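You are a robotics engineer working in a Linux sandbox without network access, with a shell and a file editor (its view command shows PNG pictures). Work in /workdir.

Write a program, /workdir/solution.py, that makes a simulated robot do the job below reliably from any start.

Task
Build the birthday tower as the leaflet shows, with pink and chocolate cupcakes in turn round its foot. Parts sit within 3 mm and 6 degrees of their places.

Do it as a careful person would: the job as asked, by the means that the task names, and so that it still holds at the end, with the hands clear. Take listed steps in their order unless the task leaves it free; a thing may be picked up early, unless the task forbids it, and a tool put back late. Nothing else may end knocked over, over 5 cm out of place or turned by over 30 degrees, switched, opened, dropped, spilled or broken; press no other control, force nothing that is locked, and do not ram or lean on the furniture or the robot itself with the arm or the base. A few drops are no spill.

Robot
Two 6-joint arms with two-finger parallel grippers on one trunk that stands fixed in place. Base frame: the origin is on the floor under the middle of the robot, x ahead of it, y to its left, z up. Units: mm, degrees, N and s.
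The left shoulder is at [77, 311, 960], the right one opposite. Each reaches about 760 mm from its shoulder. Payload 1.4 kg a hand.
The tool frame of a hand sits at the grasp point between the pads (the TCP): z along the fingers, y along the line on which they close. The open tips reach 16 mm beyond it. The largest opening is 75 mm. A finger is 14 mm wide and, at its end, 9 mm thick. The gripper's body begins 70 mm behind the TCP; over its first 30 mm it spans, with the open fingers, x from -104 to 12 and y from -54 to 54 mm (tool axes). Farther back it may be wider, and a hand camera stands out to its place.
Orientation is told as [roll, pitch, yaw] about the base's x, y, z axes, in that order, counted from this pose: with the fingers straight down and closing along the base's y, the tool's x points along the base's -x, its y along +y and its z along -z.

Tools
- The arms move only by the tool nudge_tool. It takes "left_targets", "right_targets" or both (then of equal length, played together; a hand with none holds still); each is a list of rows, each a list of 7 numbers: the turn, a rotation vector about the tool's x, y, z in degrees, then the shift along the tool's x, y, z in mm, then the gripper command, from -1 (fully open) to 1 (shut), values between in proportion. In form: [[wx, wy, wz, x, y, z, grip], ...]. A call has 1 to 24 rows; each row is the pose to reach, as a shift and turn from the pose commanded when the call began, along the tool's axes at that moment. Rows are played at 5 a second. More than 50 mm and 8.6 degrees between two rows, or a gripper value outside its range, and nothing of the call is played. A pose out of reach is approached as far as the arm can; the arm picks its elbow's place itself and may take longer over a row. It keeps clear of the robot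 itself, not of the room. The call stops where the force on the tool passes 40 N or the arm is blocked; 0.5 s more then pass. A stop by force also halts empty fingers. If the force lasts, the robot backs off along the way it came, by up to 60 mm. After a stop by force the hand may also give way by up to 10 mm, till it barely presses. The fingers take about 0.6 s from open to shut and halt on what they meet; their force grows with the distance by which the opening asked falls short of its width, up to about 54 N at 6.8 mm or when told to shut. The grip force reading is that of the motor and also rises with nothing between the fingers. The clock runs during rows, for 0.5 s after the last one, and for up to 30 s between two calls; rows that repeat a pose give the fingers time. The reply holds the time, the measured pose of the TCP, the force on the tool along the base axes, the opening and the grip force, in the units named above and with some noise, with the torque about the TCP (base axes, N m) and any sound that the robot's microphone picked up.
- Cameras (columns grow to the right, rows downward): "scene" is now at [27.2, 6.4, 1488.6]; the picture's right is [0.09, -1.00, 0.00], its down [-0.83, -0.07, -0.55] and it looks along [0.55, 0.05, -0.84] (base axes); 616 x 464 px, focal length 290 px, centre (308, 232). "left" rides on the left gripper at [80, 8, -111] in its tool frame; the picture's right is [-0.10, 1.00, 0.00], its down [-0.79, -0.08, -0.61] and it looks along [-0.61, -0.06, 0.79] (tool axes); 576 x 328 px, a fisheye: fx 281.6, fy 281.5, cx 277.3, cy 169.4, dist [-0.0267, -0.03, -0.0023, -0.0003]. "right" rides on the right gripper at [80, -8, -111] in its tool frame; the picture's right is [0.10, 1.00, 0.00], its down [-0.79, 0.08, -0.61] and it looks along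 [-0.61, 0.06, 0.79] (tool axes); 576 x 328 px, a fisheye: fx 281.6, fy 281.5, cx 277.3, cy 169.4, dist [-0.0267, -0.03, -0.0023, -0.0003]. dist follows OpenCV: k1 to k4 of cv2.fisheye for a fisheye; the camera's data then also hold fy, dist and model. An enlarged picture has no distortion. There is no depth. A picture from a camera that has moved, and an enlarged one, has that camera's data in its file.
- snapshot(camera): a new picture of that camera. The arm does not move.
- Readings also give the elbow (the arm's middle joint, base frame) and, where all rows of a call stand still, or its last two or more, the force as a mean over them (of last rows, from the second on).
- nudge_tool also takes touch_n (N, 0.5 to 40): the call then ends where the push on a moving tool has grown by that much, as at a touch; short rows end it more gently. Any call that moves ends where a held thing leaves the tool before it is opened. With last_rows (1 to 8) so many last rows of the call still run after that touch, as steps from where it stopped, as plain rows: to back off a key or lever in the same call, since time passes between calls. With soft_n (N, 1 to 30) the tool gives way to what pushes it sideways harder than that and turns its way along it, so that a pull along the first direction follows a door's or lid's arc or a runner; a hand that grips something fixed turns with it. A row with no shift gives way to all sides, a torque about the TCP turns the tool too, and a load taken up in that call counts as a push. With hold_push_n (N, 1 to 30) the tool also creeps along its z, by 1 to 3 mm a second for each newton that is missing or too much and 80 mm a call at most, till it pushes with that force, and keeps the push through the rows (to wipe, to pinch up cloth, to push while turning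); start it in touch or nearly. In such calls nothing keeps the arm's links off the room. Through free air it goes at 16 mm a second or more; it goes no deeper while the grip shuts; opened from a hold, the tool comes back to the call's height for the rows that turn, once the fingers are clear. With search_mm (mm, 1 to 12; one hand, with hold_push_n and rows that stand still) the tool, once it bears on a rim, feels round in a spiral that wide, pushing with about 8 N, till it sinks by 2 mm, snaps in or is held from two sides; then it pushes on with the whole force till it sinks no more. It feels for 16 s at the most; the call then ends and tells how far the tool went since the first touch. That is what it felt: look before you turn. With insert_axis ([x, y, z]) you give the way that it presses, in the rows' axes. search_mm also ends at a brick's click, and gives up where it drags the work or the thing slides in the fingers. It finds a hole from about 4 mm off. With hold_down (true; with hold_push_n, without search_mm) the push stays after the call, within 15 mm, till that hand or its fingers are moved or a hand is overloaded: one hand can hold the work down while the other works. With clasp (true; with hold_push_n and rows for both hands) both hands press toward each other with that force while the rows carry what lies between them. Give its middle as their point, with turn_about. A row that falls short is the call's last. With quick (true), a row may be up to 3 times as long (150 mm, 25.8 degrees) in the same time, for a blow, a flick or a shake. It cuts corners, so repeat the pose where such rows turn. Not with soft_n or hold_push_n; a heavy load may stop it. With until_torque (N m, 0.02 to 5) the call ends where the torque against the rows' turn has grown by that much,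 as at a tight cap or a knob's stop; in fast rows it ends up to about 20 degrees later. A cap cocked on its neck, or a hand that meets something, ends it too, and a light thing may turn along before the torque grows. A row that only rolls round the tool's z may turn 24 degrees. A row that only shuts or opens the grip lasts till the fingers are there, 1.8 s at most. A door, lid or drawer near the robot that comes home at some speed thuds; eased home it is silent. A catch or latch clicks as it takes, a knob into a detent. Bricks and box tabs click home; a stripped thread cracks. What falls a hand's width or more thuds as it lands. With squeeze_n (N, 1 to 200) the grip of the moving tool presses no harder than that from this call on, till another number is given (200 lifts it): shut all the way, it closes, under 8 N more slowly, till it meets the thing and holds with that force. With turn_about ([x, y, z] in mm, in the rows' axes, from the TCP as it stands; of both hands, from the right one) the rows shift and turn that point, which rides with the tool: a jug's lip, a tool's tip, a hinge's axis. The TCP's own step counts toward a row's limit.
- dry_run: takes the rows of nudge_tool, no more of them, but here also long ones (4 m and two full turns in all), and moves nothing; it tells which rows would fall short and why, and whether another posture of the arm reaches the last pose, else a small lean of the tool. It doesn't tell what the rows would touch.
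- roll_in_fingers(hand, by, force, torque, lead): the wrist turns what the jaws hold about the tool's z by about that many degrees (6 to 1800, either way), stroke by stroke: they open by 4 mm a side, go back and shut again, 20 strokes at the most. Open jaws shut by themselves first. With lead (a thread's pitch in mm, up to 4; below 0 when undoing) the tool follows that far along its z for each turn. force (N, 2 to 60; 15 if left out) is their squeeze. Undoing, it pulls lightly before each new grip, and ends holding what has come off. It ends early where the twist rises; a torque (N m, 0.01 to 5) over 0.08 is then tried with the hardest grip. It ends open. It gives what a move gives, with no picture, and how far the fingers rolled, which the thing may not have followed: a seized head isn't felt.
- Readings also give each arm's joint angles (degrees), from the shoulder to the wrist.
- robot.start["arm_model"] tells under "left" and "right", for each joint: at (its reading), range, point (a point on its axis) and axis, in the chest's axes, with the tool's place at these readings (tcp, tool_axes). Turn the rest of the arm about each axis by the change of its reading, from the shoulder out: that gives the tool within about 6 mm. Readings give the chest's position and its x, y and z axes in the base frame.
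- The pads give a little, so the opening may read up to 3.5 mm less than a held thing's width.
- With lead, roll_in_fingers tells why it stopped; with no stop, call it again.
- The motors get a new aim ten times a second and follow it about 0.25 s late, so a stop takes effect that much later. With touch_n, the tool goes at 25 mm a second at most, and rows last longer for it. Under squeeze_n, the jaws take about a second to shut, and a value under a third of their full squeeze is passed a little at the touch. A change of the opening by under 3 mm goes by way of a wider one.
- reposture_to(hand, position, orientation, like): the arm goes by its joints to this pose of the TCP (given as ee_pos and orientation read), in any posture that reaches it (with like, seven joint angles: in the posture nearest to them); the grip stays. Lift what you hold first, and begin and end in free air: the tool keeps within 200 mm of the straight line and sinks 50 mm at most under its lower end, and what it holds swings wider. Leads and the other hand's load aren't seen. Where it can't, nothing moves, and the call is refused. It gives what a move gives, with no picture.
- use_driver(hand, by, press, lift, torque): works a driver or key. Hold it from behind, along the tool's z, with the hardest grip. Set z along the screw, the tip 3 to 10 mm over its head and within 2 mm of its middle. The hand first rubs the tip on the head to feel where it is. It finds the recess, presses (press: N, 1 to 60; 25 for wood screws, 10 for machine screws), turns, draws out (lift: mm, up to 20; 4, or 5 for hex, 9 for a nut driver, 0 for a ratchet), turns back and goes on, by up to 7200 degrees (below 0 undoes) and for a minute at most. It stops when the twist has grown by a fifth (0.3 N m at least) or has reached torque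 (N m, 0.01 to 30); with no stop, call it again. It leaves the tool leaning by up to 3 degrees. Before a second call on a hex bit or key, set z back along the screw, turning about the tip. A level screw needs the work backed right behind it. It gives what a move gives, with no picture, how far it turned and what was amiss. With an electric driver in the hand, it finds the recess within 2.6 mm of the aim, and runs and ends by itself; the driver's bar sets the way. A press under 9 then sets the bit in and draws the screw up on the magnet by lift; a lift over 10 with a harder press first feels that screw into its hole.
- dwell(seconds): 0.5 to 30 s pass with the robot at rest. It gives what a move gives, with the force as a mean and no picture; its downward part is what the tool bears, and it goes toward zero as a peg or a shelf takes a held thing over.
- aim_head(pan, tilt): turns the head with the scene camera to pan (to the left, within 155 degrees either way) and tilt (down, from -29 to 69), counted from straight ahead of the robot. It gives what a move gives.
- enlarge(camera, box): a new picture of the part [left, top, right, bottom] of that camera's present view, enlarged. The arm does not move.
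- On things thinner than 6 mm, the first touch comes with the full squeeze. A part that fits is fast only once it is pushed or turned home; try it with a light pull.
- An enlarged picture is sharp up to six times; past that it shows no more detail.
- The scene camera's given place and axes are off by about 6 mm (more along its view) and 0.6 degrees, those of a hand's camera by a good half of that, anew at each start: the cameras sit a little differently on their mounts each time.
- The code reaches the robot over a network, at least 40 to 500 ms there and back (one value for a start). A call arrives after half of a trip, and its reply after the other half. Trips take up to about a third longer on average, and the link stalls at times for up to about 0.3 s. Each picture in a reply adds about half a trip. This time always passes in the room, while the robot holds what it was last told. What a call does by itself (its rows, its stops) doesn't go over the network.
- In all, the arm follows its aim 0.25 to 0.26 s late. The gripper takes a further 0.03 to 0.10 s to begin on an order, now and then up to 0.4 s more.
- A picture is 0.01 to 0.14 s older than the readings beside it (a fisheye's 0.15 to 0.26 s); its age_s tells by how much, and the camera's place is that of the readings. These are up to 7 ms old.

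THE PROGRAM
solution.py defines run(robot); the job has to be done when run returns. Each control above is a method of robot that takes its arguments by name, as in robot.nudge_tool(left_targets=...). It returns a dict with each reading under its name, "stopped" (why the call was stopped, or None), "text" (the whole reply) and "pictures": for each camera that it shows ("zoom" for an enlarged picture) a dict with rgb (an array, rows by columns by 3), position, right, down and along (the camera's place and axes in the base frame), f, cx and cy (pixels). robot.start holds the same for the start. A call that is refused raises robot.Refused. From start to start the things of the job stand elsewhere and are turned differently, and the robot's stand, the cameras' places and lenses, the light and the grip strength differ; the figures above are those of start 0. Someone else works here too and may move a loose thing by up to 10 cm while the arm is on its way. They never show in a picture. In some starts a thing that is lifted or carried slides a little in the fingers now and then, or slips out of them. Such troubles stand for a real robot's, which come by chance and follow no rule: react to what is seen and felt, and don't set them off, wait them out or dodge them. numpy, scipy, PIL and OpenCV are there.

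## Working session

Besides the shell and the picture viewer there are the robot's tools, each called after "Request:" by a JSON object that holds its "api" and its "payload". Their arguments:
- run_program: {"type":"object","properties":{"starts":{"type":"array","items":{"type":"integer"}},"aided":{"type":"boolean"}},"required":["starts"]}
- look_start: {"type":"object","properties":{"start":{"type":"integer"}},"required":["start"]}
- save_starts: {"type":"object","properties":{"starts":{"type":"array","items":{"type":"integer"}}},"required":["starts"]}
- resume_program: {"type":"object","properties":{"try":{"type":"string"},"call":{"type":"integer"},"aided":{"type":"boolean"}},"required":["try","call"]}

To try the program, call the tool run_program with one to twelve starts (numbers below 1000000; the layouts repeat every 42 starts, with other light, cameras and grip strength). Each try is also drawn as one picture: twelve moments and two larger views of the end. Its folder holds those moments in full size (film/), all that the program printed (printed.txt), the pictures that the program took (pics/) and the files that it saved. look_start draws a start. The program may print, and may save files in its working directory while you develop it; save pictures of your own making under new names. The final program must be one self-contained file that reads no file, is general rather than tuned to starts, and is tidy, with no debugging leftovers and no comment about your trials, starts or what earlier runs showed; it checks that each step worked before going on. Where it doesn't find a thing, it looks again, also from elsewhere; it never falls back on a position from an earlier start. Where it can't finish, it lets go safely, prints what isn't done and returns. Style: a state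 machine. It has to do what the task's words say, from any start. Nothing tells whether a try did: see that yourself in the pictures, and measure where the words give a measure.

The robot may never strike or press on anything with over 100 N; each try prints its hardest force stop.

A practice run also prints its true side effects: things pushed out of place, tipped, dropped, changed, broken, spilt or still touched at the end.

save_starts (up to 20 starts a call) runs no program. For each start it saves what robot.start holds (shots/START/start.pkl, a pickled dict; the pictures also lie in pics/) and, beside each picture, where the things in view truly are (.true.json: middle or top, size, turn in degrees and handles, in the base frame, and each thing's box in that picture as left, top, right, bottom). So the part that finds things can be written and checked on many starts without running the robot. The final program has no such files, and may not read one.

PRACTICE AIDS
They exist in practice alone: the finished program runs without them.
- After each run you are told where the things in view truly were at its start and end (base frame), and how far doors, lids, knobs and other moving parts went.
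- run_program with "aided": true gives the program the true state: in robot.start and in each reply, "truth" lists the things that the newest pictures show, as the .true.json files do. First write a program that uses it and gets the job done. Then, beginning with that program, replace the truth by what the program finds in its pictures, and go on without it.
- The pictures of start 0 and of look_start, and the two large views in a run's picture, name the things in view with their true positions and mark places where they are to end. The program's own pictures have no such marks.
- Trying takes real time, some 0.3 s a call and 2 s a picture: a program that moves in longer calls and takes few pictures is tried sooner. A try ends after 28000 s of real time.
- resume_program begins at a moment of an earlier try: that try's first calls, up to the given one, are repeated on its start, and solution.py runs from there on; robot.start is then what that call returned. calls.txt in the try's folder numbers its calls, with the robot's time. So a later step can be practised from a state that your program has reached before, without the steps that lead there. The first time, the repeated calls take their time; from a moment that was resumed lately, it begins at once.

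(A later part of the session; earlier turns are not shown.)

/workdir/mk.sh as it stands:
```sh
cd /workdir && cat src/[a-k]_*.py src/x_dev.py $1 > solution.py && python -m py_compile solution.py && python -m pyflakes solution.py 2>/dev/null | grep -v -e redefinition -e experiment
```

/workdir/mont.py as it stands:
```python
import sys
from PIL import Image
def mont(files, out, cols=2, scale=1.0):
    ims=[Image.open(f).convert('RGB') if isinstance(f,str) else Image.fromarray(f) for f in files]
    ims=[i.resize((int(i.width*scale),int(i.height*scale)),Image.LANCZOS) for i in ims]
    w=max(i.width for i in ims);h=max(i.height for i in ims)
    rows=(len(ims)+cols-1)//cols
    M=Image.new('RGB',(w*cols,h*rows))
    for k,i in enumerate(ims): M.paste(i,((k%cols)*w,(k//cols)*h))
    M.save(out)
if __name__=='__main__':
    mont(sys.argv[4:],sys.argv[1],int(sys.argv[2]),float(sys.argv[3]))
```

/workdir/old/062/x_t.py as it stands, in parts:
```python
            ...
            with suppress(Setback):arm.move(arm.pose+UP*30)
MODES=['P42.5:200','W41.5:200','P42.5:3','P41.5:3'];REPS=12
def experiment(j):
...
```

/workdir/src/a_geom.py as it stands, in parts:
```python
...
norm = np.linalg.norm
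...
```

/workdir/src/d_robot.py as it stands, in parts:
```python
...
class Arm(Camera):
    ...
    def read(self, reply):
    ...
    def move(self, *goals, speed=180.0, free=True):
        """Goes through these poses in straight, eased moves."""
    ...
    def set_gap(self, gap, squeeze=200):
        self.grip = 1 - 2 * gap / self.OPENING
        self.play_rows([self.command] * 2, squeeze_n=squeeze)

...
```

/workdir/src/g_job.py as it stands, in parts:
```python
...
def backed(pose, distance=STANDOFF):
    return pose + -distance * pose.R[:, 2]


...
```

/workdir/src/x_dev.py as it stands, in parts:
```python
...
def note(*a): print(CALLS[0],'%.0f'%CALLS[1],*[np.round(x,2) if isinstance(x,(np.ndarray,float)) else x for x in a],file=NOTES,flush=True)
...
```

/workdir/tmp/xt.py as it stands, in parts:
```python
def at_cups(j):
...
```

```bash
cd /workdir; grep -h POLL runs/059_start45/notes.txt | cut -c1-420; for r in 062_start24 062_start43; do echo == $r; grep -e 'HOLD P' runs/$r/notes.txt | awk '{print $4,$5,$6,$7,$10}' | tr '\n' '|' | sed -e 's/P42.5:200/a/g' -e 's/P42.5:3/b/g' -e 's/P41.5:3/c/g' | cut -c1-3000; echo; done
```

```text
== 062_start24
a 46.1/0.1 42.4/1.8 42.4/1.3 |a 42.7/1.8 42.7/1.5 42.7/1.4 STOP|a 45.7/0.1 42.6/1.3 42.6/1.6 |a 45.3/0.1 42.3/1.4 42.3/1.5 |a 42.7/1.1 42.7/1.5 42.7/1.3 |a 45.2/0.1 42.7/1.0 42.7/0.5 |a 45.4/0.2 42.6/0.6 42.6/1.0 |a 45.1/0.0 42.5/0.9 42.5/0.8 |a 42.6/1.0 42.6/0.0 42.6/1.2 |a 45.6/0.1 42.6/0.8 42.6/0.4 |a 45.4/0.1 42.8/0.9 42.8/1.0 |a 42.8/0.5 42.8/0.9 42.8/1.3 |b 42.8/0.1 42.6/1.7 42.6/1.2 |b 42.7/0.8 42.7/1.2 42.7/1.2 |b 42.4/1.4 42.4/1.3 42.4/0.9 |b 40.3/1.7 42.7/1.0 42.7/0.9 |b 42.1/1.2 42.1/1.4 42.1/1.2 |b 42.2/1.5 42.2/1.1 42.2/1.5 |b 42.6/0.8 42.6/1.1 42.6/1.4 |b 42.0/1.1 42.0/1.0 42.0/1.3 |b 42.7/1.4 42.7/1.1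 42.7/0.6 |b 42.2/1.4 42.2/2.0 42.2/1.8 |b 42.5/0.7 42.5/1.1 42.5/1.3 |b 44.9/0.0 42.1/1.4 42.1/0.8 |c 40.5/10.0 44.8/0.1 44.8/0.9 |c 41.4/0.0 41.6/0.3 41.6/0.7 |c 41.7/0.3 41.7/0.6 41.7/0.9 |c 42.7/5.3 41.1/0.6 41.1/0.0 |c 39.2/1.9 41.5/0.5 41.5/0.5 |c 41.7/0.8 41.7/0.5 41.7/0.5 |c 41.7/0.4 41.7/0.0 41.7/0.6 |c 41.7/0.1 41.7/0.1 41.7/0.3 |c 41.5/0.5 41.5/0.7 41.5/0.7 |c 41.5/0.1 41.5/0.8 41.5/0.4 |c 41.0/0.5 41.0/0.9 41.0/0.6 |c 39.5/1.5 41.5/0.7 41.5/0.7 |a 42.6/0.8 42.6/1.5 42.6/1.6 |a 45.5/0.0 42.6/2.0 42.6/1.4 |a 45.8/0.0 42.5/1.5 42.4/1.5 |a 42.9/1.3 42.9/0.9 42.9/1.3 STOP|a 46.1/0.1 42.5/1.0 42.5/1.3 |a 42.7/1.1 42.7/1.8 42.7/1.0 |a 45.0/0.1 43.0/1.4 42.9/1.1 |a 45.7/0.1 42.7/1.2 42.4/1.6 |a 42.6/1.5 42.6/1.1 42.6/1.3 STOP|a 45.1/0.1 42.5/1.5 42.5/1.2 |a 42.5/0.6 42.5/0.5 42.5/1.3 |a 42.0/1.8 42.0/1.8 42.0/1.7 |

== 062_start43
a 46.0/0.1 41.7/2.9 42.6/1.0 |a 42.7/1.3 42.7/1.3 42.7/0.9 |a 46.0/0.1 41.7/3.5 42.6/1.4 |a 42.6/0.5 42.6/1.1 42.6/0.8 |a 45.9/0.1 42.1/0.9 42.1/0.6 |a 42.7/1.3 42.7/1.0 42.7/1.4 |a 42.8/1.5 42.8/1.0 42.8/0.5 |a 44.2/4.1 42.5/1.1 42.5/1.5 |a 42.5/1.4 42.1/1.2 42.1/0.8 |a 42.7/1.1 42.8/0.5 42.8/0.9 |a 44.6/4.9 42.4/9.1 40.5/2.5 |a 46.1/0.6 41.5/4.7 44.9/0.7 |b 42.0/1.3 42.0/0.8 42.0/0.6 |b 42.2/0.3 42.2/0.7 42.3/0.7 |b 42.4/0.6 42.4/1.1 42.4/0.7 |b 42.3/1.2 42.3/0.9 42.3/0.9 |b 42.1/1.1 42.1/1.4 42.1/1.6 |b 42.2/0.5 42.2/1.5 42.2/0.7 |b 41.1/6.6 40.1/1.2 42.6/1.3 STOP|b 40.1/1.9 42.4/0.5 42.4/0.7 |b 42.5/0.9 42.5/0.5 42.5/0.9 |b 41.9/1.1 41.9/1.0 41.9/1.0 |b 41.9/1.0 41.9/1.0 41.9/1.4 |b 41.9/0.7 41.9/0.6 41.9/0.7 |c 41.0/2.0 41.0/1.7 41.0/1.9 |c 41.1/0.4 41.1/1.5 41.1/1.2 |c 40.3/7.9 39.6/1.8 41.8/0.6 |c 40.9/2.0 41.5/1.1 41.5/0.9 |c 41.7/1.1 41.6/0.9 41.6/0.9 |c 40.1/27.5 41.4/1.1 41.4/1.2 |c 39.6/5.7 42.1/0.6 42.1/0.3 |c 41.6/0.0 41.9/0.8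 41.9/1.2 |c 42.0/0.1 42.0/0.6 42.0/0.4 |c 41.3/0.2 41.3/0.7 41.3/0.2 |c 39.0/2.4 41.7/0.6 41.7/0.1 |c 44.2/0.1 41.3/1.1 41.3/1.4 |a 42.8/1.4 42.8/1.2 42.8/1.4 |a 42.9/1.6 42.9/1.3 42.9/0.8 |a 45.3/0.0 42.5/1.0 42.5/1.1 |a 42.7/1.0 42.7/0.9 42.7/1.2 |a 45.2/0.2 42.5/0.8 42.5/1.0 |a 42.5/0.9 42.5/1.5 42.5/1.5 |a 42.8/1.9 42.8/0.8 42.8/1.0 |a 44.7/0.0 42.3/1.4 42.3/1.6 |a 42.7/1.3 42.7/1.5 42.7/0.6 |a 42.8/0.7 42.8/1.2 42.8/0.8 |a 45.8/1.8 42.8/2.0 42.9/1.1 |a 46.1/0.1 41.3/2.4 42.1/1.5 |b 42.7/9.1 40.6/2.2 42.9/1.0 |b 42.5/1.8 42.5/1.4 42.5/1.3 |b 42.5/1.1 42.5/1.0 42.5/1.3 |b 42.0/1.1 42.0/1.3 42.0/1.1 |b 40.3/5.4 42.0/1.2 42.0/1.4 |b 41.1/7.8 45.6/0.1 46.0/0.0 STOP|b 40.8/9.0 42.8/1.5 42.8/1.0 |b 42.8/0.1 42.8/1.2 42.8/1.0 |b 42.1/0.5 42.1/1.2 42.1/0.9 |b 42.4/0.7 42.4/0.9 42.4/1.0 |b 42.3/0.6 42.3/0.6 42.3/1.2 |b 40.8/5.0 42.3/0.4 42.2/0.8 |
```

```bash
cd /workdir; grep -h -A3 -e '^WAYS' runs/058_start24/solution.py | cut -c1-400; for r in 058_start24 058_start43; do echo == $r; grep -e TRY -e CUP runs/$r/notes.txt | cut -d' ' -f3- | sed -e 's/TRY //' | awk '/CUP/{printf "\nCUP: ";next}{printf "%s | ", $0}' | cut -c1-1100; tail -1 runs/$r/notes.txt; done; tail -12 runs/059_start45/notes.txt | cut -c1-500; cat runs/062_start24/printed.txt | head; tail -1 runs/062_start24/notes.txt; tail -3 runs/062_start24/calls.txt
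```

```text
WAYS={'46>42.7>39.4':[(46,200),(42.7,200),(39.4,200)],'43>39.5':[(43,200),(39.5,200)],'42>38.6':[(42,200),(38.6,200)],'46>39.5':[(46,200),(39.5,200)],'ramp':[(np.linspace(58,39.3,16),200)],'steps':[(np.repeat([52,46,42.7,39.4],2),200)]}
TRIALS=120
def experiment(j):
    st=j.survey;j.arms['right'].calibrated=True;first=True
== 058_start24

CUP: 46>42.7>39.4 6.0 46.0 0.4 43.0 2.3 39.0 4.7 42.7 0.0  | 43>39.5 4.0 46.1 0.1 39.3 1.0 39.2 1.4  | 42>38.6 4.6 41.3 0.6 37.4 3.1 38.7 1.2 DENT | 
CUP: 46>39.5 3.9 45.6 0.0 39.9 2.8 39.4 2.2  | ramp 6.1 38.6 4.1 40.9 5.5  | steps 4.2 39.0 0.0 39.3 0.7 DENT | 
CUP: 46>42.7>39.4 5.8 46.5 0.1 42.7 0.8 39.0 9.6 39.6 1.1  | 43>39.5 4.3 43.4 0.1 39.7 1.4 39.7 1.0  | 42>38.6 4.6 41.7 0.1 37.6 1.6 39.5 5.1  | 46>39.5 4.1 45.4 0.0 42.3 0.5 39.5 1.3  | ramp 6.2 38.2 1.9 39.3 0.6 DENT | 
CUP: steps 4.0 41.9 0.6 33.9 21.2  | 46>42.7>39.4 5.3 46.3 0.0 42.1 0.1 39.5 1.6 39.5 0.8  | 43>39.5 4.3 43.5 0.1 39.4 0.8 39.4 1.1  | 42>38.6 4.5 41.4 0.3 38.3 0.7 38.3 0.8 DENT | 
CUP: 46>39.5 8.4 46.4 0.2 42.2 0.0 39.8 3.0  | ramp 6.2 42.7 0.0 32.4 15.0  | steps 4.4 39.1 0.8 39.1 1.0 DENT | 
CUP: 46>42.7>39.4 5.2 46.1 0.0 45.7 0.0 40.7 5.3 38.6 4.1  | 43>39.5 4.1 42.6 1.4 39.4 0.2 40.2 0.8  | 46>39.5 4.1 45.9 0.0 42.0 0.6 39.3 0.6 DENT | 
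168 301 real 276.26 cpu 30.44
== 058_start43

CUP: 46>42.7>39.4 4.8 46.1 0.2 45.4 0.0 42.4 0.0 39.7 2.7  | 43>39.5 3.9 42.3 1.4 39.2 2.9 39.2 2.6  | 42>38.6 3.8 45.5 0.1 39.2 2.5 39.2 3.1  | 46>39.5 3.9 45.9 0.0 42.7 0.0 39.2 2.9  | ramp 6.0 38.3 1.7 39.5 1.6  | steps 3.6 38.9 1.7 38.9 1.9  | 46>42.7>39.4 4.7 45.9 0.0 43.1 0.5 42.5 0.1 39.7 1.8  | 43>39.5 3.8 42.6 0.6 39.3 1.5 39.3 1.3  | 42>38.6 4.3 42.0 0.1 39.0 1.7 39.0 1.1 DENT | 
CUP: 46>39.5 3.6 45.8 0.7 37.9 4.7 39.9 1.3  | ramp 5.8 39.4 1.2 39.4 1.2  | steps 4.5 38.8 1.7 38.8 1.6  | 46>42.7>39.4 4.7 45.8 0.1 42.9 0.3 42.2 0.1 39.6 1.6  | 43>39.5 3.9 42.6 0.1 39.1 1.5 39.1 1.8  | 42>38.6 3.9 41.8 0.6 38.2 2.1 38.2 1.6 DENT | 
CUP: 46>39.5 3.7 46.5 0.1 39.7 2.4 39.7 2.8  | ramp 5.8 41.9 0.1 39.8 2.6  | steps 4.1 42.6 0.0 39.3 2.7  | 46>42.7>39.4 5.0 46.6 0.1 42.5 1.0 39.1 2.8 39.1 2.5  | 43>39.5 4.1 43.0 0.2 42.9 0.1 38.7 2.9  | 46>39.5 3.8 46.2 0.1 39.6 1.3 39.6 2.0  | ramp 5.6 38.9 0.0 39.0 0.8 DENT | 
CUP: steps 4.3 39.6 2.8 39.5 2.1  | 46>42.7>39.4 4.8 45.6 0.0 43.0 1.1 42.6 0.1 39.5 2.9  | 43>39.5 4.0 43.1 1.3 39.3 2.7 39.3 2.8  | 46>39.5 3.7 46.1 0.1 39.9 2.1 39.9 2.9  | ramp 5.1 39.5 2.7 39.5 3.1  | steps 4.1 42.7 0.0 39.4 3.0  | 46>42.7>39.4 5.2 46.2 0.0 42.1 0.1 41.1 9.0 39.9 2.3  | 43>39.5 3.9 42.7 1.2 39.2 2.9 39.2 3.0  | 46>39.5 3.6 46.3 0.1 39.6 2.3 39.6 2.0  | ramp 5.6 39.1 2.7 39.1 2.4  | steps 4.2 39.2 2.9 39.2 3.0  | 46>42.7>39.4 5.2 46.1 0.1 42.0 1.2 41.2 6.7 38.7 3.0  | 43>39.5 4.3 43.2 1.3 42.6 0.0 39.6 2.9  | 46>39.5 3.8 46.3 0.0 40.0 2.2 40.0 2.9  | ramp 5.3 40.0 2.5 40.0 2.1  | steps 3.8 39.0 3.1 40.0 2.2  | 46>42.7>39.4 4.8 46.0 0.0 43.1 1.0 42.1 7.4 38.8 2.5  | 43>39.5 3.8 46.5 0.0 40.1 2.4 40.1 2.8  | 46>39.5 4.0 46.0 0.1 39.7 2.7 39.7 2.2  | ramp 5.1 40.1 2.4 40.1 2.6  | steps 3.6 41.9 0.7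 39.3 2.7  | 46>42.7>39.4 5.0 45.5 0.0 42.8 1.4 39.4 2.4 39.4 3.0  | 43>39.5 3.8 45.7 0.0 42.7 0.1 39.9 2.5  | 46>39.5 3.8 45.4 0.1 40.1 2.2 40.1 2.2  | ramp 5.7 36.9 4.7 39.6 2.4  | steps 4.1 42.5 0.0 39.4 2.7  | 46>42.7>39.4 5.2 46.5 0.0 42.7 0.8 39.1 2.8 39.1 2.8  | 43>
CUP: steps 3.8 39.7 3.0 39.7 2.2  | 46>42.7>39.4 5.1 45.7 0.0 42.2 1.2 39.6 2.7 39.6 3.2  | 43>39.5 3.9 42.8 0.9 39.5 3.0 39.5 2.6  | 46>39.5 3.9 46.3 0.1 39.9 3.1 39.9 2.1  | ramp 5.8 37.3 4.2 39.4 2.6  | steps 4.2 39.3 2.8 39.3 2.3  | 46>42.7>39.4 5.4 46.0 0.1 42.5 0.3 38.9 2.7 38.9 2.8  | 43>39.5 3.7 43.2 0.6 42.6 0.1 40.6 6.1  | 46>39.5 4.2 46.0 0.0 37.0 4.7 40.0 1.8  | ramp 5.6 43.0 0.1 39.5 2.4  | steps 3.7 39.3 2.4 39.3 1.9  | 46>42.7>39.4 5.1 46.3 0.0 42.4 0.6 42.1 0.4 39.5 2.3  | 43>39.5 4.6 42.7 1.0 39.0 2.5 39.0 2.7  | 46>39.5 4.0 46.0 0.0 39.5 2.3 39.5 2.3  | ramp 6.4 37.1 3.8 40.0 2.3  | steps 4.1 39.3 0.1 39.4 1.0  | 46>42.7>39.4 5.0 46.2 0.0 42.3 1.1 42.3 0.1 39.9 3.1  | 43>39.5 3.9 42.7 0.0 39.7 0.1 40.1 1.2  | 46>39.5 3.9 45.9 0.1 39.0 1.3 39.0 1.5  | ramp 5.7 39.3 1.3 39.3 1.5  | steps 3.9 39.4 1.0 39.4 1.1  | 46>42.7>39.4 4.6 46.6 0.1 42.4 0.2 39.4 0.8 39.4 0.7 DENT | 
CUP: 43>39.5 3.7 43.0 1.0 39.3 3.6 39.3 3.4  | 46>39.5 3.8 46.7 0.1 40.0 2.6 40.0 3.3  | ramp 5.8 42.6 0.2 39.4 2.8  | steps 3.6 42.8 0.1 39.5 2.4  | 46>42.7>39.4 5.1 45.5 0.6 46.1 0.0 42.0 0.0 38.7 3.1  | 43>39.5 4.0 43.5 1.2 42.9 0.1 40.0 2.4  | 46>39.5 3.7 46.0 0.1 42.6 0.1 39.5 3.3  | ramp 6.5 39.5 2.4 39.5 2.9  | steps 3.7 42.9 0.2 39.0 3.7  | 46>42.7>39.4 10.0 46.1 0.5 42.7 1.2 39.4 3.4 39.4 3.2  | 43>39.5 3.9 46.2 0.1 39.1 3.6 39.1 3.0  | 46>39.5 3.8 46.0 0.0 40.0 2.7 40.0 2.3  | ramp 5.8 39.7 3.2 39.7 3.5  | steps 3.7 46.0 0.0 43.4 4.7  | 46>42.7>39.4 4.9 45.5 0.3 45.8 0.1 42.8 0.1 39.6 3.3  | 43>39.5 3.9 42.5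 1.9 42.2 0.1 39.6 3.1  | 46>39.5 3.8 45.6 0.3 39.4 2.3 39.7 3.1  | ramp 5.5 39.4 0.0 38.9 0.8 DENT | 
CUP: steps 3.7 42.0 0.4 39.6 2.4  | 46>42.7>39.4 5.3 45.5 0.1 42.8 1.0 39.0 3.0 39.0 2.7  | 43>39.5 3.7 46.3 0.1 39.9 2.3 39.9 2.1  | 46>39.5 4.1 46.1 0.0 42.7 0.2 40.0 3.6  | steps 3.6 42.7 0.0 39.7 9.0  | 46>42.7>39.4 5.4 45.7 0.1 42.8 0.7 38.9 2.6 38.9 2.4  | 43>39.5 3.8 45.2 0.1 39.9 2.0 39.9 2.3  | 46>39.5 3.8 46.0 0.0 39.0 2.2 39.0 3.0  | steps 3.8 39.2 2.7 39.2 3.2  | 46>42.7>39.4 5.0 46.3 0.1 42.5 1.1 39.0 3.3 39.0 3.5  | 43>39.5 3.7 45.8 0.1 39.8 2.4 39.8 2.9  | 46>39.5 3.8 45.8 0.1 36.9 4.3 39.7 2.6  | steps 4.1 40.0 1.9 40.0 2.3  | 46>42.7>39.4 5.3 45.6 0.1 42.5 0.4 39.2 2.4 39.2 2.9  | 43>39.5 3.8 45.4 0.1 40.0 2.0 40.1 2.3  | 46>39.5 3.8 45.9 0.1 43.0 0.1 39.3 1.4  | steps 3.8 39.9 1.5 39.9 1.4  | 46>42.7>39.4 4.9 45.5 0.1 42.5 0.0 42.7 0.0 39.1 1.2  | 43>39.5 3.9 42.9 0.1 39.2 0.5 39.4 0.8 DENT | 
CUP: 46>39.5 3.5 46.4 0.0 39.8 2.2 39.8 2.2  | steps 4.4 41.2 11.0 39.3 2.7  | 46>42.7>39.4 5.0 45.5 0.2 45.9 0.0 42.8 0.2 39.6 3.4  | 43>39.5 3.8 45.7 0.0 42.7 0.1 39.8 2.8  | 46>39.5 4.0 45.5 0.1 42.5 0.2 40.1 2.8  | steps 4.0 39.1 3.0 39.1 2.6  | 46>42.7>39.4 5.3 46.2 0.1 42.4 1.5 38.8 3.3 38.8 3.4  | 43>39.5 4.2 46.4 1.5 37.3 4.9 40.1 2.9  | 46>39.5 3.7 46.1 0.0 42.4 0.0 39.0 3.9  | 
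552 890 real 811.85 cpu 31.58
36 69   settle 1 [-0.16  1.92 -0.26] [ 0.    0.66 -0.15] [-0.14  0.04  0.19]
37 69 TEXT every row is in reach
37 69 ['stopped', 'text', 'every row is in reach', 'pictures'] every row is in reach
39 72 Traceback (most recent call last):
  File "solution.py", line 2033, in run
    if 'experiment' in globals():experiment(JOB[0])
                                 ~~~~~~~~~~^^^^^^^^
  File "solution.py", line 2070, in experiment
    while r['time']<t0+2 and len(log)<40:
          ~^^^^^^^^
KeyError: 'time'

628 1129 real 954.72 cpu 39.95
626 1124.9 s nudge_tool
627 1127.3 s nudge_tool
628 1129.0 s dwell
```

```bash
cd /workdir; cat > src/x_t.py <<'EOF'
REPS=18
def experiment(j):
    for arm,part,goto in at_cups(j):
        try:
            log=[]
            for rep in range(REPS):
                if rep==9:
                    arm.move(backed(arm.pose),speed=60)
                    if not goto():break
                arm.set_gap(43.2);gs=[];fs=[]
                while len(gs)<(5 if rep in(0,REPS-1) else 2) or np.ptp(gs[-2:])>.3 and len(gs)<8:
                    arm.read(j.robot.dwell(seconds=0.5));gs.append(arm.gap);fs.append(arm.force)
                f=[b for a,b in zip(gs,fs) if abs(a-gs[-1])<.3]
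                log.append(('%.1f>'%min(gs) if min(gs)<gs[-1]-.5 else '')+'%.1f/%.1f'%(arm.gap,np.mean(f)));arm.set_gap(58)
            note('SERIES',*log)
        except Setback as e:note('SETBACK',e)
EOF
cat src/x_poll.py src/x_t.py > tmp/xt.py; sh mk.sh tmp/xt.py
```

```text
(no output)
```

Request:
{"api": "run_program", "payload": {"starts": [44,51]}}

```text
start 44: the program ran to its end; ended at 1048 s after 752 calls; force stops 0; side effects: none; picture: runs/066_start44/film.png
truly, at the start (base frame, mm): blue tower stand middle [477.0, 53.0, 759.0], turned -81.0 degrees; pink cupcake middle [386.0, 426.0, 769.0], turned -89.0 degrees; chocolate cupcake middle [359.0, 305.0, 769.0], turned -14.0 degrees; pink cupcake middle [453.0, 322.0, 769.0], turned 91.0 degrees; chocolate cupcake middle [457.0, 400.0, 769.0], turned 138.0 degrees; pink cupcake middle [532.0, 397.0, 769.0], turned -175.0 degrees; chocolate cupcake middle [526.0, 294.0, 769.0], turned -136.0 degrees; pink cupcake middle [608.0, 393.0, 769.0], turned -81.0 degrees; chocolate cupcake middle [605.0, 315.0, 769.0], turned -34.0 degrees; gold pillar middle [404.0, -154.0, 809.0], turned -85.0 degrees; striped candle middle [354.0, -158.0, 786.0], turned -85.0 degrees; gold pillar middle [408.0, -202.0, 809.0], turned -85.0 degrees; striped candle middle [358.0, -206.0, 786.0], turned -85.0 degrees; gold pillar middle [412.0, -250.0, 809.0], turned -85.0 degrees; striped candle middle [362.0, -254.0, 786.0], turned -85.0 degrees; gold pillar middle [416.0, -298.0, 809.0], turned -85.0 degrees
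truly, at the end (base frame, mm): blue tower stand middle [477.0, 53.0, 759.0], turned -81.0 degrees; pink cupcake middle [384.0, 427.0, 769.0], turned -87.0 degrees; chocolate cupcake middle [362.0, 301.0, 769.0], turned -15.0 degrees; pink cupcake middle [458.0, 320.0, 769.0], turned 92.0 degrees; chocolate cupcake middle [457.0, 399.0, 769.0], turned 139.0 degrees; pink cupcake middle [535.0, 396.0, 769.0], turned -175.0 degrees; chocolate cupcake middle [526.0, 291.0, 769.0], turned -137.0 degrees; pink cupcake middle [609.0, 394.0, 769.0], turned -80.0 degrees; chocolate cupcake middle [607.0, 316.0, 769.0], turned -33.0 degrees; gold pillar middle [404.0, -154.0, 809.0], turned -85.0 degrees; striped candle middle [354.0, -158.0, 786.0], turned -85.0 degrees; gold pillar middle [408.0, -202.0, 809.0], turned -85.0 degrees; striped candle middle [358.0, -206.0, 786.0], turned -85.0 degrees; gold pillar middle [412.0, -250.0, 809.0], turned -85.0 degrees; striped candle middle [362.0, -254.0, 786.0], turned -85.0 degrees; gold pillar middle [416.0, -298.0, 809.0], turned -85.0 degrees

start 51: the program ran to its end; ended at 757 s after 496 calls; force stops 0; side effects: none; picture: runs/066_start51/film.png
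truly, at the start (base frame, mm): blue tower stand middle [563.0, -50.0, 759.0], turned 8.0 degrees; pink cupcake middle [455.0, 315.0, 769.0], turned 79.0 degrees; chocolate cupcake middle [450.0, 226.0, 769.0], turned -31.0 degrees; pink cupcake middle [537.0, 208.0, 769.0], turned 86.0 degrees; chocolate cupcake middle [543.0, 305.0, 769.0], turned 78.0 degrees; pink cupcake middle [623.0, 298.0, 769.0], turned 82.0 degrees; chocolate cupcake middle [612.0, 198.0, 769.0], turned -133.0 degrees; pink cupcake middle [699.0, 264.0, 769.0], turned -86.0 degrees; chocolate cupcake middle [688.0, 187.0, 769.0], turned -39.0 degrees; gold pillar middle [499.0, -249.0, 809.0], turned -78.0 degrees; striped candle middle [450.0, -260.0, 786.0], turned -78.0 degrees; gold pillar middle [509.0, -296.0, 809.0], turned -78.0 degrees; striped candle middle [460.0, -307.0, 786.0], turned -78.0 degrees; gold pillar middle [519.0, -343.0, 809.0], turned -78.0 degrees; striped candle middle [470.0, -354.0, 786.0], turned -78.0 degrees; gold pillar middle [529.0, -390.0, 809.0], turned -78.0 degrees
truly, at the end (base frame, mm): blue tower stand middle [563.0, -50.0, 759.0], turned 8.0 degrees; pink cupcake middle [455.0, 312.0, 769.0], turned 78.0 degrees; chocolate cupcake middle [450.0, 225.0, 769.0], turned -31.0 degrees; pink cupcake middle [497.0, 273.0, 769.0], turned 87.0 degrees; chocolate cupcake middle [545.0, 303.0, 769.0], turned 78.0 degrees; pink cupcake middle [623.0, 299.0, 769.0], turned 79.0 degrees; chocolate cupcake middle [613.0, 198.0, 769.0], turned -134.0 degrees; pink cupcake middle [699.0, 262.0, 769.0], turned -86.0 degrees; chocolate cupcake middle [687.0, 185.0, 769.0], turned -39.0 degrees; gold pillar middle [499.0, -249.0, 809.0], turned -78.0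 degrees; striped candle middle [450.0, -260.0, 786.0], turned -78.0 degrees; gold pillar middle [509.0, -296.0, 809.0], turned -78.0 degrees; striped candle middle [460.0, -307.0, 786.0], turned -78.0 degrees; gold pillar middle [519.0, -343.0, 809.0], turned -78.0 degrees; striped candle middle [470.0, -354.0, 786.0], turned -78.0 degrees; gold pillar middle [529.0, -390.0, 809.0], turned -78.0 degrees
```

```bash
cd /workdir; for r in 066_start44 066_start51; do echo == $r; grep -e SERIES -e SETB $r runs/$r/notes.txt -h 2>/dev/null| cut -d' ' -f4- | sed -e 's/4\([23]\.[0-9]\)\//\1\//g'; done
```

```text
== 066_start44
3.2/0.8 3.8/0.4 3.4/0.8 3.1/0.1 3.7/0.2 3.1/0.5 3.8/0.5 3.1/0.8 2.8/0.4 3.1/0.9 3.2/0.8 3.5/0.2 3.4/0.7 3.2/0.4 3.6/0.3 3.6/0.2 3.1/0.6 3.6/0.3
39.8>2.5/0.4 2.7/0.5 2.8/0.3 3.1/0.0 3.0/0.3 3.0/0.5 3.2/0.2 3.2/0.5 3.5/0.2 3.2/0.3 3.0/0.3 3.3/0.2 3.5/0.3 3.7/0.3 3.4/0.5 3.5/0.2 3.6/0.3 3.3/0.1
3.5/0.8 2.9/0.8 3.2/0.9 3.3/0.6 3.0/0.8 3.2/0.3 3.1/0.3 3.2/0.1 3.1/0.2 3.0/0.7 3.2/0.4 3.0/0.5 3.1/0.6 3.1/0.6 3.2/0.6 3.1/0.3 3.2/0.5 3.3/0.5
3.2/0.7 3.0/0.3 3.3/0.8 3.3/0.7 3.1/0.6 3.3/0.6 3.0/0.5 2.9/0.6 3.0/0.5 3.1/0.6 2.9/0.6 3.1/0.6 3.1/0.5 3.1/0.3 3.0/0.6 2.9/0.8 2.8/0.8 3.0/0.5
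3.0/1.0 3.0/0.9 3.2/0.8 3.1/0.5 3.1/0.4 3.1/0.4 3.0/0.6 3.0/0.6 3.1/0.3 3.0/0.4 3.0/0.5 3.2/0.2 3.4/0.3 3.6/0.4 3.4/0.4 3.5/0.5 3.7/0.6 3.0/0.3
3.2/0.8 3.4/0.2 3.6/0.5 3.6/0.3 3.6/0.4 3.4/0.3 3.5/0.8 3.6/0.6 3.6/0.2 3.6/0.2 3.5/0.1 3.6/0.1 3.7/0.0 3.5/0.0 3.8/0.0 3.5/0.1 3.7/0.1 3.5/0.0
3.2/0.6 3.3/0.8 3.1/0.4 3.1/0.9 3.0/0.7 3.7/0.4 3.2/0.8 3.2/0.3 3.2/0.5 3.2/0.6 3.4/0.6 3.2/0.7 2.8/0.5 3.0/0.7 3.1/0.6 3.1/0.2 3.3/0.4 2.8/0.6
3.3/1.0 3.2/0.3 3.3/0.2 3.1/0.5 3.1/0.2 3.3/0.5 3.2/0.2 3.4/0.1 3.4/0.0 3.4/0.5 3.3/0.3 2.8/0.4 3.2/0.3 3.3/0.3 3.0/0.5 3.3/0.2 3.4/0.2 3.2/0.2
== 066_start51
3.2/0.4 3.2/0.8 3.0/1.0 3.4/0.6 3.4/0.5 3.1/0.6 2.9/0.7 3.6/0.6 3.2/0.5 3.7/1.0 2.8/0.5 3.0/0.5 3.2/0.6 3.4/0.4 3.2/0.7 3.5/0.2 3.5/0.5 3.5/0.6
2.7/0.9 41.1>2.8/0.8 3.5/0.8 3.3/0.2 3.2/0.1 3.4/0.3 2.8/0.3 3.0/0.5 3.1/0.2 3.1/0.4 3.3/0.6 3.2/0.3 3.4/0.3 3.4/0.3 3.6/0.2 3.0/0.1 2.9/0.2 3.2/0.4
41.4>46.0/0.6 3.0/0.6 3.0/0.8 3.3/1.3 3.2/0.7 3.2/1.0 2.9/0.8 41.7>2.9/0.8 2.7/1.0 3.2/0.7 2.8/0.6 3.5/0.8 3.4/0.7 3.0/0.7 3.3/0.8 3.2/0.7 3.0/0.5 3.3/0.5
2.8/0.5 3.2/0.7 3.1/0.5 2.9/0.8 2.7/0.3 2.8/0.2 3.3/0.7 3.7/0.4 2.8/0.4 3.4/0.8 3.2/0.6 3.6/0.2 3.0/0.8 3.1/0.6 3.2/0.7 3.7/0.4 3.3/0.6 3.4/0.4
2.7/0.8 3.3/0.5 3.3/0.5 3.3/0.2 3.1/0.3 2.8/0.5 3.3/0.3 2.7/0.6 3.4/0.7 3.1/0.5 3.1/0.2 3.4/0.6 3.4/0.2 3.3/0.2 3.1/0.3 3.3/0.2 2.9/0.7 3.3/0.4
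```

```bash
cd /workdir; cat > tmp/h1.py <<'EOF'
import re,sys,glob,numpy as np
rows=[]
for f in sorted(glob.glob('runs/063_*/notes.txt')+glob.glob('runs/065_*/notes.txt')+glob.glob('runs/05[12]_*/notes.txt')):
    cur=None;soft=False
    for l in open(f):
        w=l.split(None,2)
        if len(w)<3:continue
        t=w[2];num=lambda s:[float(x) for x in re.findall(r'-?\d+\.?\d*',s)]
        if t.startswith('plan '):soft='cupcake' in t;cur=None;F=None
        if not soft:continue
        if t.startswith('cradle'):F=num(t)[-1]
        if t.startswith('gap '):cur=dict(run=f.split('/')[1],call=w[0],F=F,n=0,hand=None,ev=[]);rows.append(cur)
        if cur is None:continue
        if t.startswith('in hand') and cur['hand'] is None:cur['hand']=num(t)
        if t.startswith('insert'):cur['n']+=1
        if t.startswith('SETBACK'):cur['ev'].append(t[8:40].strip())
        if t.startswith('placed'):cur['placed']=num(t)
for name,sel in (('A',lambda r:r['F'] is None),('P<.7',lambda r:r['F'] is not None and r['F']<.7),('P<1.1',lambda r:r['F'] is not None and .7<=r['F']<1.1),('P>1.1',lambda r:r['F'] is not None and r['F']>=1.1)):
    R=[r for r in rows if sel(r)];H=np.array([r['hand'] for r in R if r['hand']])
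    print(name,len(R),'slide pct50/90',np.percentile(np.linalg.norm(H[:,:3],axis=1),[50,90]).round(1),'turn',np.percentile(np.linalg.norm(H[:,3:],axis=1),[50,90]).round(1),'retries',sum(r['n']>1 for r in R),'ev',sum(bool(r['ev']) for r in R))
    for r in R:
        if r['hand'] is None or r['n']>1 or np.linalg.norm(r['hand'][:3])>4 or np.linalg.norm(r['hand'][3:])>8:print('   ',r['run'],r['call'],r['F'],r['n'],r['hand'] and np.round(r['hand'],0),r['ev'][:2])
EOF
python tmp/h1.py
```

```text
A 160 slide pct50/90 [0.6 1.6] turn [0.9 1.9] retries 3 ev 2
    051_start43 182 None 1 [-0. -1. -5.  5.  3. -0.] []
    051_start58 379 None 0 None ['the left arm was held up: stoppe']
    051_start59 390 None 2 [ 0. -0.  1. -0.  1. -0.] []
    052_start21 341 None 1 [-0.  0. -4.  0.  1.  0.] []
    052_start24 383 None 2 [-0. -1.  0.  1.  1. -0.] []
    052_start27 367 None 2 [ 0.  1. -0.  1.  5. -0.] []
P<.7 15 slide pct50/90 [1.1 2. ] turn [0.6 1.8] retries 1 ev 1
    063_start50 431 0.6 2 [ 1.  0.  2. -4. -1.  0.] []
    065_start44 235 0.25 0 None ['the fingers missed the pink cupc']
P<1.1 32 slide pct50/90 [1.1 2.1] turn [0.8 2.1] retries 1 ev 2
    063_start43 334 0.7 1 [ -0.   0. -15.   7.   2.   0.] []
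    063_start43 375 0.9 0 None ['the chocolate cupcake slipped ou']
    065_start62 519 1.0 2 [-0.  0. -0.  1.  1.  0.] []
P>1.1 85 slide pct50/90 [0.8 1.9] turn [0.8 2.6] retries 4 ev 2
    063_start24 433 1.2 2 [ 1.  0. -0.  6.  2.  0.] []
    063_start51 417 1.6 2 [ 1.  0.  0.  2.  1. -0.] []
    065_start20 293 1.5 1 [ 0.  1. -1.  5.  6.  0.] []
    065_start20 449 1.5 1 [-0. -0.  0.  8.  3. -0.] []
    065_start62 225 1.18 2 [-0. -0.  2.  1.  1. -0.] []
    065_start62 441 1.38 6 [-0. -0.  2.  2.  1. -0.] ['the chocolate cupcake does not g']
```

```bash
cd /workdir; n=$(grep -n 'plan chocolate' runs/065_start62/notes.txt | tail -2 | head -1 | cut -d: -f1); sed -n "$n,\$p" runs/065_start62/notes.txt | grep -v -e lagging -e TEXT -e STOPPED -e 'seated ' | cut -c1-150 | head -120
```

```text
427 728 plan chocolate cupcake [672.37 151.19 744.  ] 0 7.31 45.0
427 728 STATE fetch
431 738 part 0.93 [ 7.36 -0.8  -1.15  0.07  0.04 -3.57]
436 746   settle 4 [-0.94  1.26 -2.35] [0.04 0.04 0.75] [ 0.14 -0.18 -0.65]
437 748 trouble stopped in row 2 (left hand): the held thing left the tool; the commanded pose is now the measured one [ 3.43 -0.49  9.05 -0.05 -1.15 
441 754 cradle [42.3 42.3 42.3 42.3] 1.38
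441 754 gap 42.3 [-1.31  0.21 -1.02  0.1   0.09 -0.57]
442 756 STATE carry
442 756 carry 8.0 0.74
443 761 STATE insert
444 761 held 0.83 [-1.17 -0.44 -1.95  0.08 -0.94 -0.05] 42.3 1.8
444 761 slid 0.9 [-0.91 -0.37 -2.68  0.05  2.43 -0.01]
444 761 in hand [-0.47 -0.16  2.34  1.85  0.74 -0.04]
444 761 stand left 0.82 [-0.41 -0.98  0.33  0.11 -0.02 -0.07]
444 761 seat [-2.68  2.95 16.8 ] 2.41
447 765   settle 2 [-0.3  -0.2  -1.36] [ 0.34 -0.05 -1.07] [-0.04  0.11  0.53]
448 767 insert [ 2.09 -0.97  3.  ] [ 0.36  0.45 -0.05]
450 768 held 0.8 [-1.45  0.68 -0.38  0.27  0.98 -0.37] 42.3 1.5
450 768 in hand [0.7  0.16 1.39 0.75 0.79 0.05]
450 768 stand left 0.86 [ 0.28 -0.49 -0.1   0.13 -0.14  0.  ]
450 768 seat [ 1.85 -0.83 19.11] 0.55
453 773   settle 2 [ 0.51  0.39 -2.66] [ 0.3  -0.01  0.6 ] [-0.04  0.17  0.21]
454 774 insert [ 1.55 -1.11  2.75] [0.29 0.38 0.08]
456 776 held 0.61 [-0.68  0.12  0.22  0.39  0.76 -0.45] 42.3 1.8
456 776 slid 0.87 [ 4.01  0.38 -5.78  0.14 16.65 -0.25]
456 776 in hand [0.03 0.05 0.63 7.76 3.83 0.17]
456 776 stand left 0.85 [ 0.11 -0.1  -0.02  0.07 -0.16  0.02]
456 776 seat [ 1.65  0.98 19.34] 7.99
459 780   settle 2 [-0.5  -1.11 -0.88] [ 0.16 -0.1   0.2 ] [ 0.1  -0.27  0.17]
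460 782 insert [ 3.51 -4.19  3.8 ] [0.59 0.94 0.25]
462 783 held 0.8 [ 0.43 -0.12 -0.73  0.19 -0.82 -0.29] 42.3 1.6
462 783 in hand [-0.18  0.01  0.06 -0.89  0.02 -0.04]
462 783 stand left 0.7 [ 0.9  -1.4  -0.09  0.13 -0.24  0.37]
462 783 seat [ 5.15 -4.41 18.06] 2.25
464 786   settle 1 [-1.94  0.02 -1.74] [ 0.05  0.24 -1.12] [ 0.27 -0.01  0.2 ]
465 788 insert [ 2.61 -2.78  3.01] [0.3  0.48 0.1 ]
467 789 held 0.8 [ 0.35 -0.   -0.56  0.2  -0.47 -0.29] 42.3 0.7
467 789 in hand [-0.06  0.03  0.04 -0.57  0.16 -0.02]
467 789 stand left 0.71 [ 0.08 -0.3  -0.14  0.12 -0.08  0.04]
467 789 seat [ 4.4  -4.54 18.11] 0.96
471 795   settle 3 [ 0.   -1.67 -2.3 ] [0.15 0.01 1.42] [ 0.45 -0.12  0.08]
472 796 insert [ 3.03 -2.56  3.61] [0.46 0.53 0.22]
473 798 SETBACK the chocolate cupcake does not go into its seat
473 798 STATE recover
475 801 STATE survey
483 808 survey stand 0.96 [ 0.88  1.01 -0.59  0.07 -0.09  0.13]
483 808 survey pillar 0
483 808 survey cake 1 (0.87, [628.0, -389.0, 784.0])
483 808 survey candle 4 (0.79, [443.0, -326.0, 762.0]) (0.79, [437.0, -422.0, 762.0]) (0.79, [440.0, -374.0, 762.0]) (0.76, [434.0, -470.0, 762.0])
483 808 survey pink cupcake 0
483 808 survey chocolate cupcake 0
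483 808 STATE carry
483 808 carry 4.74 1.02
485 824 STATE insert
486 824 held 0.76 [-0.19  0.58  0.01  0.41  0.73 -0.65] 42.3 1.4
486 824 in hand [0.58 0.04 0.16 0.62 0.86 0.05]
486 824 stand left 0.7 [-0.85 -0.31  0.56 -0.11  0.11 -0.28]
486 824 seat [-0.17 -0.33 18.37] 0.87
488 827   settle 1 [-0.34  0.23 -2.36] [ 0.28 -0.01 -0.18] [-0.01 -0.06  0.19]
489 828 insert [ 1.65 -1.1   4.14] [ 0.43  0.46 -0.01]
491 830 held 0.6 [ 0.44 -0.02 -0.66  0.09 -0.54 -0.15] 42.3 1.4
491 830 slid 0.84 [ 6.01 -0.56 -8.96  0.39 18.56 -0.82]
491 830 in hand [-1.51 -0.06 -0.67 16.86  3.33  1.09]
491 830 STATE put_back
491 830 put back [435.11 240.92 772.49] 8.0
496 841   settle 3 [ 0.61 -0.32 -1.2 ] [-0.1   0.05  0.22] [-0.13  0.15  0.58]
501 848 STATE survey
509 853 survey stand 0.96 [ 0.3   0.04 -0.55  0.06 -0.09  0.04]
509 853 survey pillar 0
509 853 survey cake 1 (0.88, [628.0, -389.0, 784.0])
509 853 survey candle 4 (0.8, [443.0, -326.0, 762.0]) (0.77, [440.0, -374.0, 762.0]) (0.77, [437.0, -422.0, 762.0]) (0.76, [434.0, -470.0, 762.0])
509 853 survey pink cupcake 0
509 853 survey chocolate cupcake 1 (0.79, [425.0, 241.0, 744.0])
509 853 STATE choose
509 853 plan chocolate cupcake [425.32 240.84 744.  ] 0 6.89 25.0
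509 853 STATE fetch
512 870 part 0.71 [ 1.02 -0.39  2.74 -0.02  0.03  0.05]
514 873   settle 1 [ 1.06 -0.17 -0.12] [-0.97  0.16 -0.68] [0.04 0.34 0.  ]
519 880 cradle [42.7 42.7 42.7 42.7] 1.0
519 880 gap 42.7 [-0.79  0.33 -0.69  0.03  0.34  0.03]
520 883 STATE carry
520 883 carry 8.0 3.1
522 890 STATE insert
523 890 held 0.82 [ 0.16 -0.16  0.14  0.54  0.5  -0.28] 42.7 1.2
523 890 in hand [-0.14  0.11 -0.2   0.6   0.51  0.02]
523 890 stand left 0.94 [-0.14  0.36  0.55 -0.11  0.07  0.12]
523 890 seat [-1.64  1.21 17.9 ] 0.92
525 893   settle 1 [-1.03  0.1  -2.89] [ 0.07 -0.54 -0.23] [ 0.09 -0.06  0.21]
526 894 insert [ 0.4  -0.07  0.61] [0.11 0.26 0.16]
527 894 grip (0.8064516129032258, 0.32218977317131703) (0.7741935483870968, 2.2925324119891)
529 896 weak 42.7 0.3
530 898 held 0.75 [-0.5   0.24 -1.06  0.49  0.82 -0.28] 42.7 1.2
530 898 in hand [ 0.19 -0.18  1.09  0.91  0.4   0.04]
530 898 stand left 0.96 [ 0.32  0.51  0.15 -0.07 -0.02  0.13]
530 898 seat [-1.36  0.61 11.58] 1.23
534 903   settle 2 [0.33 0.78 1.77] [0.24 0.25 0.95] [-0.39 -0.38 -0.83]
535 905 insert [-0.59  0.22 -1.83] [ 0.12 -0.11 -0.1 ]
536 905 grip (0.6774193548387096, -0.7109813906569116) (0.7096774193548387, -1.2201143328778699)
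536 905 STATE release
540 909 placed 0.87 [ 0.95  1.25  1.46  0.41 -0.33  0.02]
540 909 rim 0.93 [ 1.88  4.71  2.71 10.25 -3.13 -0.03]
540 909 STATE choose
540 909 STATE survey
549 918 survey stand 0.96 [ 0.25  0.02 -0.49  0.04 -0.05  0.05]
549 918 survey pillar 0
549 918 survey cake 1 (0.87, [627.0, -390.0, 784.0])
549 918 survey candle 4 (0.79, [443.0, -327.0, 762.0]) (0.79, [437.0, -422.0, 762.0]) (0.79, [440.0, -375.0, 762.0]) (0.74, [434.0, -470.0, 762.0])
549 918 survey pink cupcake 0
549 918 survey chocolate cupcake 0
549 918 STATE choose
549 918 plan cake [ 627.49 -389.59  785.  ] 0 6.0 0.0
549 918 STATE fetch_cake
553 933 part 0.82 [-1.64  1.86  1.18 -0.41 -0.27 -0.  ]
556 939   settle 1 [ 0.76 -2.06 -0.61] [-0.13  0.89  0.5 ] [ 0.49 -0.3   0.9 ]
557 940 closing 4.8 [ 5.96 -3.18 13.72 -0.44 -2.75 -1.27]
559 944 lifted 4.8 [-2.1   0.83 49.19  0.3   1.19 -0.54] [ 0.1   0.12 -0.85 -0.22 -0.02  0.95]
559 944 STATE carry
559 944 carry 3.43 0.65
561 950 STATE insert
562 950 pillar 0.87 [-0.54  1.29  1.39]
```

```bash
cd /workdir; export OMP_NUM_THREADS=1; cat tmp/v1.py; cat devlib.py; cat tmp/q3.py; python tmp/v1.py 065_start62 444 456 467 491 527 540
```

```text
import sys;sys.path.insert(0,'/workdir')
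from devlib import *
run=sys.argv[1];V=views(run);ims=[]
for c in map(int,sys.argv[2:]):
    v,j=mkview(V[c]);a=j.arms.get(V[c]['cam'],j.arm)
    im=v.lens['rgb'].copy()
    st=j.gauge.stand()
    o=Outline(v,stand_model,st)
    for p in o.pixels:cv2.circle(im,tuple(int(x) for x in p*16),14,(255,255,0),-1,cv2.LINE_AA,4)
    if j.held:
        k=j.part.kind;o=Outline(v,gripped(k.model,j.held,a.gap/k.width if k.soft else 1),a.pose)
        for p in o.pixels:cv2.circle(im,tuple(int(x) for x in p*16),18,(0,255,0),-1,cv2.LINE_AA,4)
    cv2.putText(im,str(c),(5,20),0,0.7,(255,255,0),2);ims.append(im)
    print(c,im.shape,a.joints())
h=max(i.shape[0] for i in ims);w=max(i.shape[1] for i in ims);n=3
ims=[np.pad(i,((0,h-i.shape[0]),(0,w-i.shape[1]),(0,0))) for i in ims];ims+=[ims[0]*0]*(-len(ims)%n)
cv2.imwrite('/workdir/tmp/o.png',np.vstack([np.hstack(ims[i:i+n]) for i in range(0,len(ims),n)])[...,::-1])
import pickle,glob,sys,time,os
for _f in sorted(glob.glob('/workdir/src/[a-k]_*.py')): exec(compile(open(_f).read(),_f,'exec'))
from dev import *
from mont import mont
np.set_printoptions(precision=2,suppress=True,linewidth=200)
def start(s): return pickle.load(open(f'/workdir/shots/{s}/start.pkl','rb'))
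def tool_read(r,side): return Pose(r[side+'_ee_pos'],Rotation.from_euler('xyz',r[side+'_orientation'],degrees=True).as_matrix()@FINGERS_DOWN)
def draw(view,sights,k=1,rgb=None,rad=1.2):
    im=cv2.resize(view.lens['rgb'] if rgb is None else rgb,None,fx=k,fy=k,interpolation=cv2.INTER_CUBIC)
    for s in sights:
        u=view.project(s.pose@s.outline.points)
        for p,m,o in zip(u,s.met,view.shows(u)):
            if o: cv2.circle(im,tuple(int(x) for x in (p*k+(k-1)/2)*16),int(16*rad),(0,255,0) if m else (255,0,0),-1,cv2.LINE_AA,4)
    return im
def crop(im,view,pts,k=1,pad=25):
    u=view.project(np.array(pts))*k;a=np.maximum(u.min(0)-pad,0).astype(int);b=(u.max(0)+pad).astype(int)
    return im[a[1]:b[1],a[0]:b[0]]
_d=open('/workdir/src/x_dev.py').read()
exec(_d[_d.index('def freeze'):_d.index('def mark')]);exec(_d[_d.index('class _Spy'):_d.index('_settle=')])
def note(*a): print(*[np.round(x,2) if isinstance(x,(np.ndarray,float)) else x for x in a])
def views(run): return {v['call']:v for v in pickle.load(open(f'/workdir/runs/{run}/views.pkl','rb'))}
def mkview(d,fingers=True):
    j=thaw(d['job'],{},None)
    v=View({**d['lens'],'rgb':cv2.imdecode(d['lens']['rgb'],1)},Pose(*d['pose']),d['cast'])
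    if d['cam']!='scene' and fingers:
        a=j.arms[d['cam']]
        for side in (-1,1):v.cover(a.pose@((FINGER_HULL+[0,a.gap/2,0])*[1,side,1]))
    return v,j
PANOS=[0,4,6,11,12,15,17,18,5,8,9,2]
def pano(s):
    d=pickle.load(open(f'/workdir/runs/011_start{s}/pano.pkl','rb'));im=d['pic']['rgb']+1.;tiles=[im[j*464:j*464+464,i*616:i*616+616] for j in range(2) for i in range(3)]
    for k in (0,2,3,4,5):tiles[k]*=np.median(tiles[k-3][-1]/tiles[k][0] if k>2 else tiles[1][:,-(k>0)]/tiles[k][:,-(k==0)])
    d['pic']['rgb']=np.clip(im,0,255).astype('u1');return View(d['pic'],camera_pose(d['pic']),d['cast']),d['t0']
def pano2(s):
    f=f'/workdir/tmp/pose{s}.pkl';v,T=pano(s)
    if not os.path.exists(f):
        S=spot_stand(v);t=T[0];tp=upright(*t['centre'][:2],DECK,S.pose.yaw-wrap(S.pose.yaw-t['yaw'],90))
        P=tp@S.pose.inv()@v.pose;pickle.dump((P.p,P.R),open(f,'wb'))
    v.pose=Pose(*pickle.load(open(f,'rb')));return v,T
class _R:
    def __init__(s,st):s.start=st
def fakejob(s):
    f=f'/workdir/tmp/job{s}.pkl'
    v,T=pano2(s);j=Job(_R(start(s)));L=j.layout
    if not os.path.exists(f):
        S=spot_stand(v);P={k.name:[(x.pose.p,x.pose.yaw) for x in spot(v,k,WORKSPACE+UP*k.rest) if norm((x.pose.p-S.pose.p)[:2])>127][:len(k.seats)] for k in STEPS}
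        pickle.dump(((S.pose.p,S.pose.yaw),P),open(f,'wb'))
    S,P=pickle.load(open(f,'rb'));j.gauge.shift_stand(upright(*S[0],S[1]),1)
    for k in STEPS:L.parts+=[Part(k,upright(*p[:2],k.rest,y)) for p,y in P[k.name]]
    L.note_fixtures(v);j.berth=L.berth();return j,v
def scatter(x,y,c,W=600,H=450):
    im=np.full((H,W,3),255,'u1');x=np.array(x,float);y=np.array(y,float)
    fx=lambda v:int(50+(v-x.min())/(np.ptp(x)+1e-9)*(W-70));fy=lambda v:int(H-30-(v-y.min())/(np.ptp(y)+1e-9)*(H-50))
    for t in np.linspace(0,1,6):
        a=x.min()+t*np.ptp(x);b=y.min()+t*np.ptp(y)
        cv2.line(im,(fx(a),0),(fx(a),H-25),(220,)*3);cv2.line(im,(45,fy(b)),(W,fy(b)),(220,)*3)
        cv2.putText(im,'%.3g'%a if abs(a)<100 else '%.0f'%a,(fx(a)-15,H-8),0,0.4,(0,0,0));cv2.putText(im,'%.3g'%b if abs(b)<100 else '%.0f'%b,(2,fy(b)+4),0,0.4,(0,0,0))
    for a,b,k in zip(x,y,c):cv2.circle(im,(fx(a),fy(b)),3,[(0,160,0),(255,0,0),(0,0,255),(0,0,0),(255,140,0)][int(k)],-1)
    return im
import sys;sys.path.insert(0,'/workdir')
from devlib import *
rows=[];t0=time.time()
for d in sorted(sum([glob.glob(f'runs/{r}_start*') for r in sys.argv[1:]],[])):
    run=d[5:]
    try:V=views(run);t=open(d+'/notes.txt').read().split('\n')
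    except:continue
    for l in t:
        if ' placed ' not in l:continue
        c=int(l.split()[0])
        try:v,j=mkview(V[c])
        except Exception as e:continue
        p=j.part;kind=p.kind
        if not kind.soft:continue
        pose=j.layout.pose(p);m=sunk(p.kind.model)
        a=Sighting(v,m,pose,[3,3,1.5,2,2,5],CLOSE_FIT)
        gs=[Pose(pose.p+UP*2.6+2.5*radial(b+180),rot(np.cross(UP,radial(b))*9)@pose.R) for b in range(0,360,60)]
        f=best_sighting(v,m,gs+[a.pose],[3,3,3,8,8,5],CLOSE_FIT)
        g=Sighting(v,m,a.pose,[3,3,3,8,8,5],CLOSE_FIT)
        rows.append((run,c,p.kind.name[:4],round(a.share,2),'multi',round(f.share,2),round(f.pose.tilt,1),(f.pose.p-pose.p).round(1),'free',round(g.share,2),round(g.pose.tilt,1),(g.pose.p-pose.p).round(1)))
print(len(rows),time.time()-t0)
for r in rows:
    if (r[6]>5 and r[7][2]>0.5 and r[5]>r[3]+0.05) or (r[10]>5 and r[11][2]>0.5) or r[3]<0.55:print(*r)
444 (576, 576, 3) [ 24.52  44.76  92.03   7.56  60.41 -33.83]
456 (576, 576, 3) [ 24.1   44.62  95.01   0.63  58.5  -32.79]
467 (576, 576, 3) [ 22.93  44.61 101.71 -13.54  54.08 -30.23]
491 (576, 576, 3) [ 20.53  47.51  93.81   0.74  43.41 -46.49]
527 (576, 576, 3) [ 27.73  63.95  50.74  56.53  65.15 -71.43]
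540 (576, 576, 3) [ 25.05  59.12  51.01  61.88  63.94 -74.09]
```

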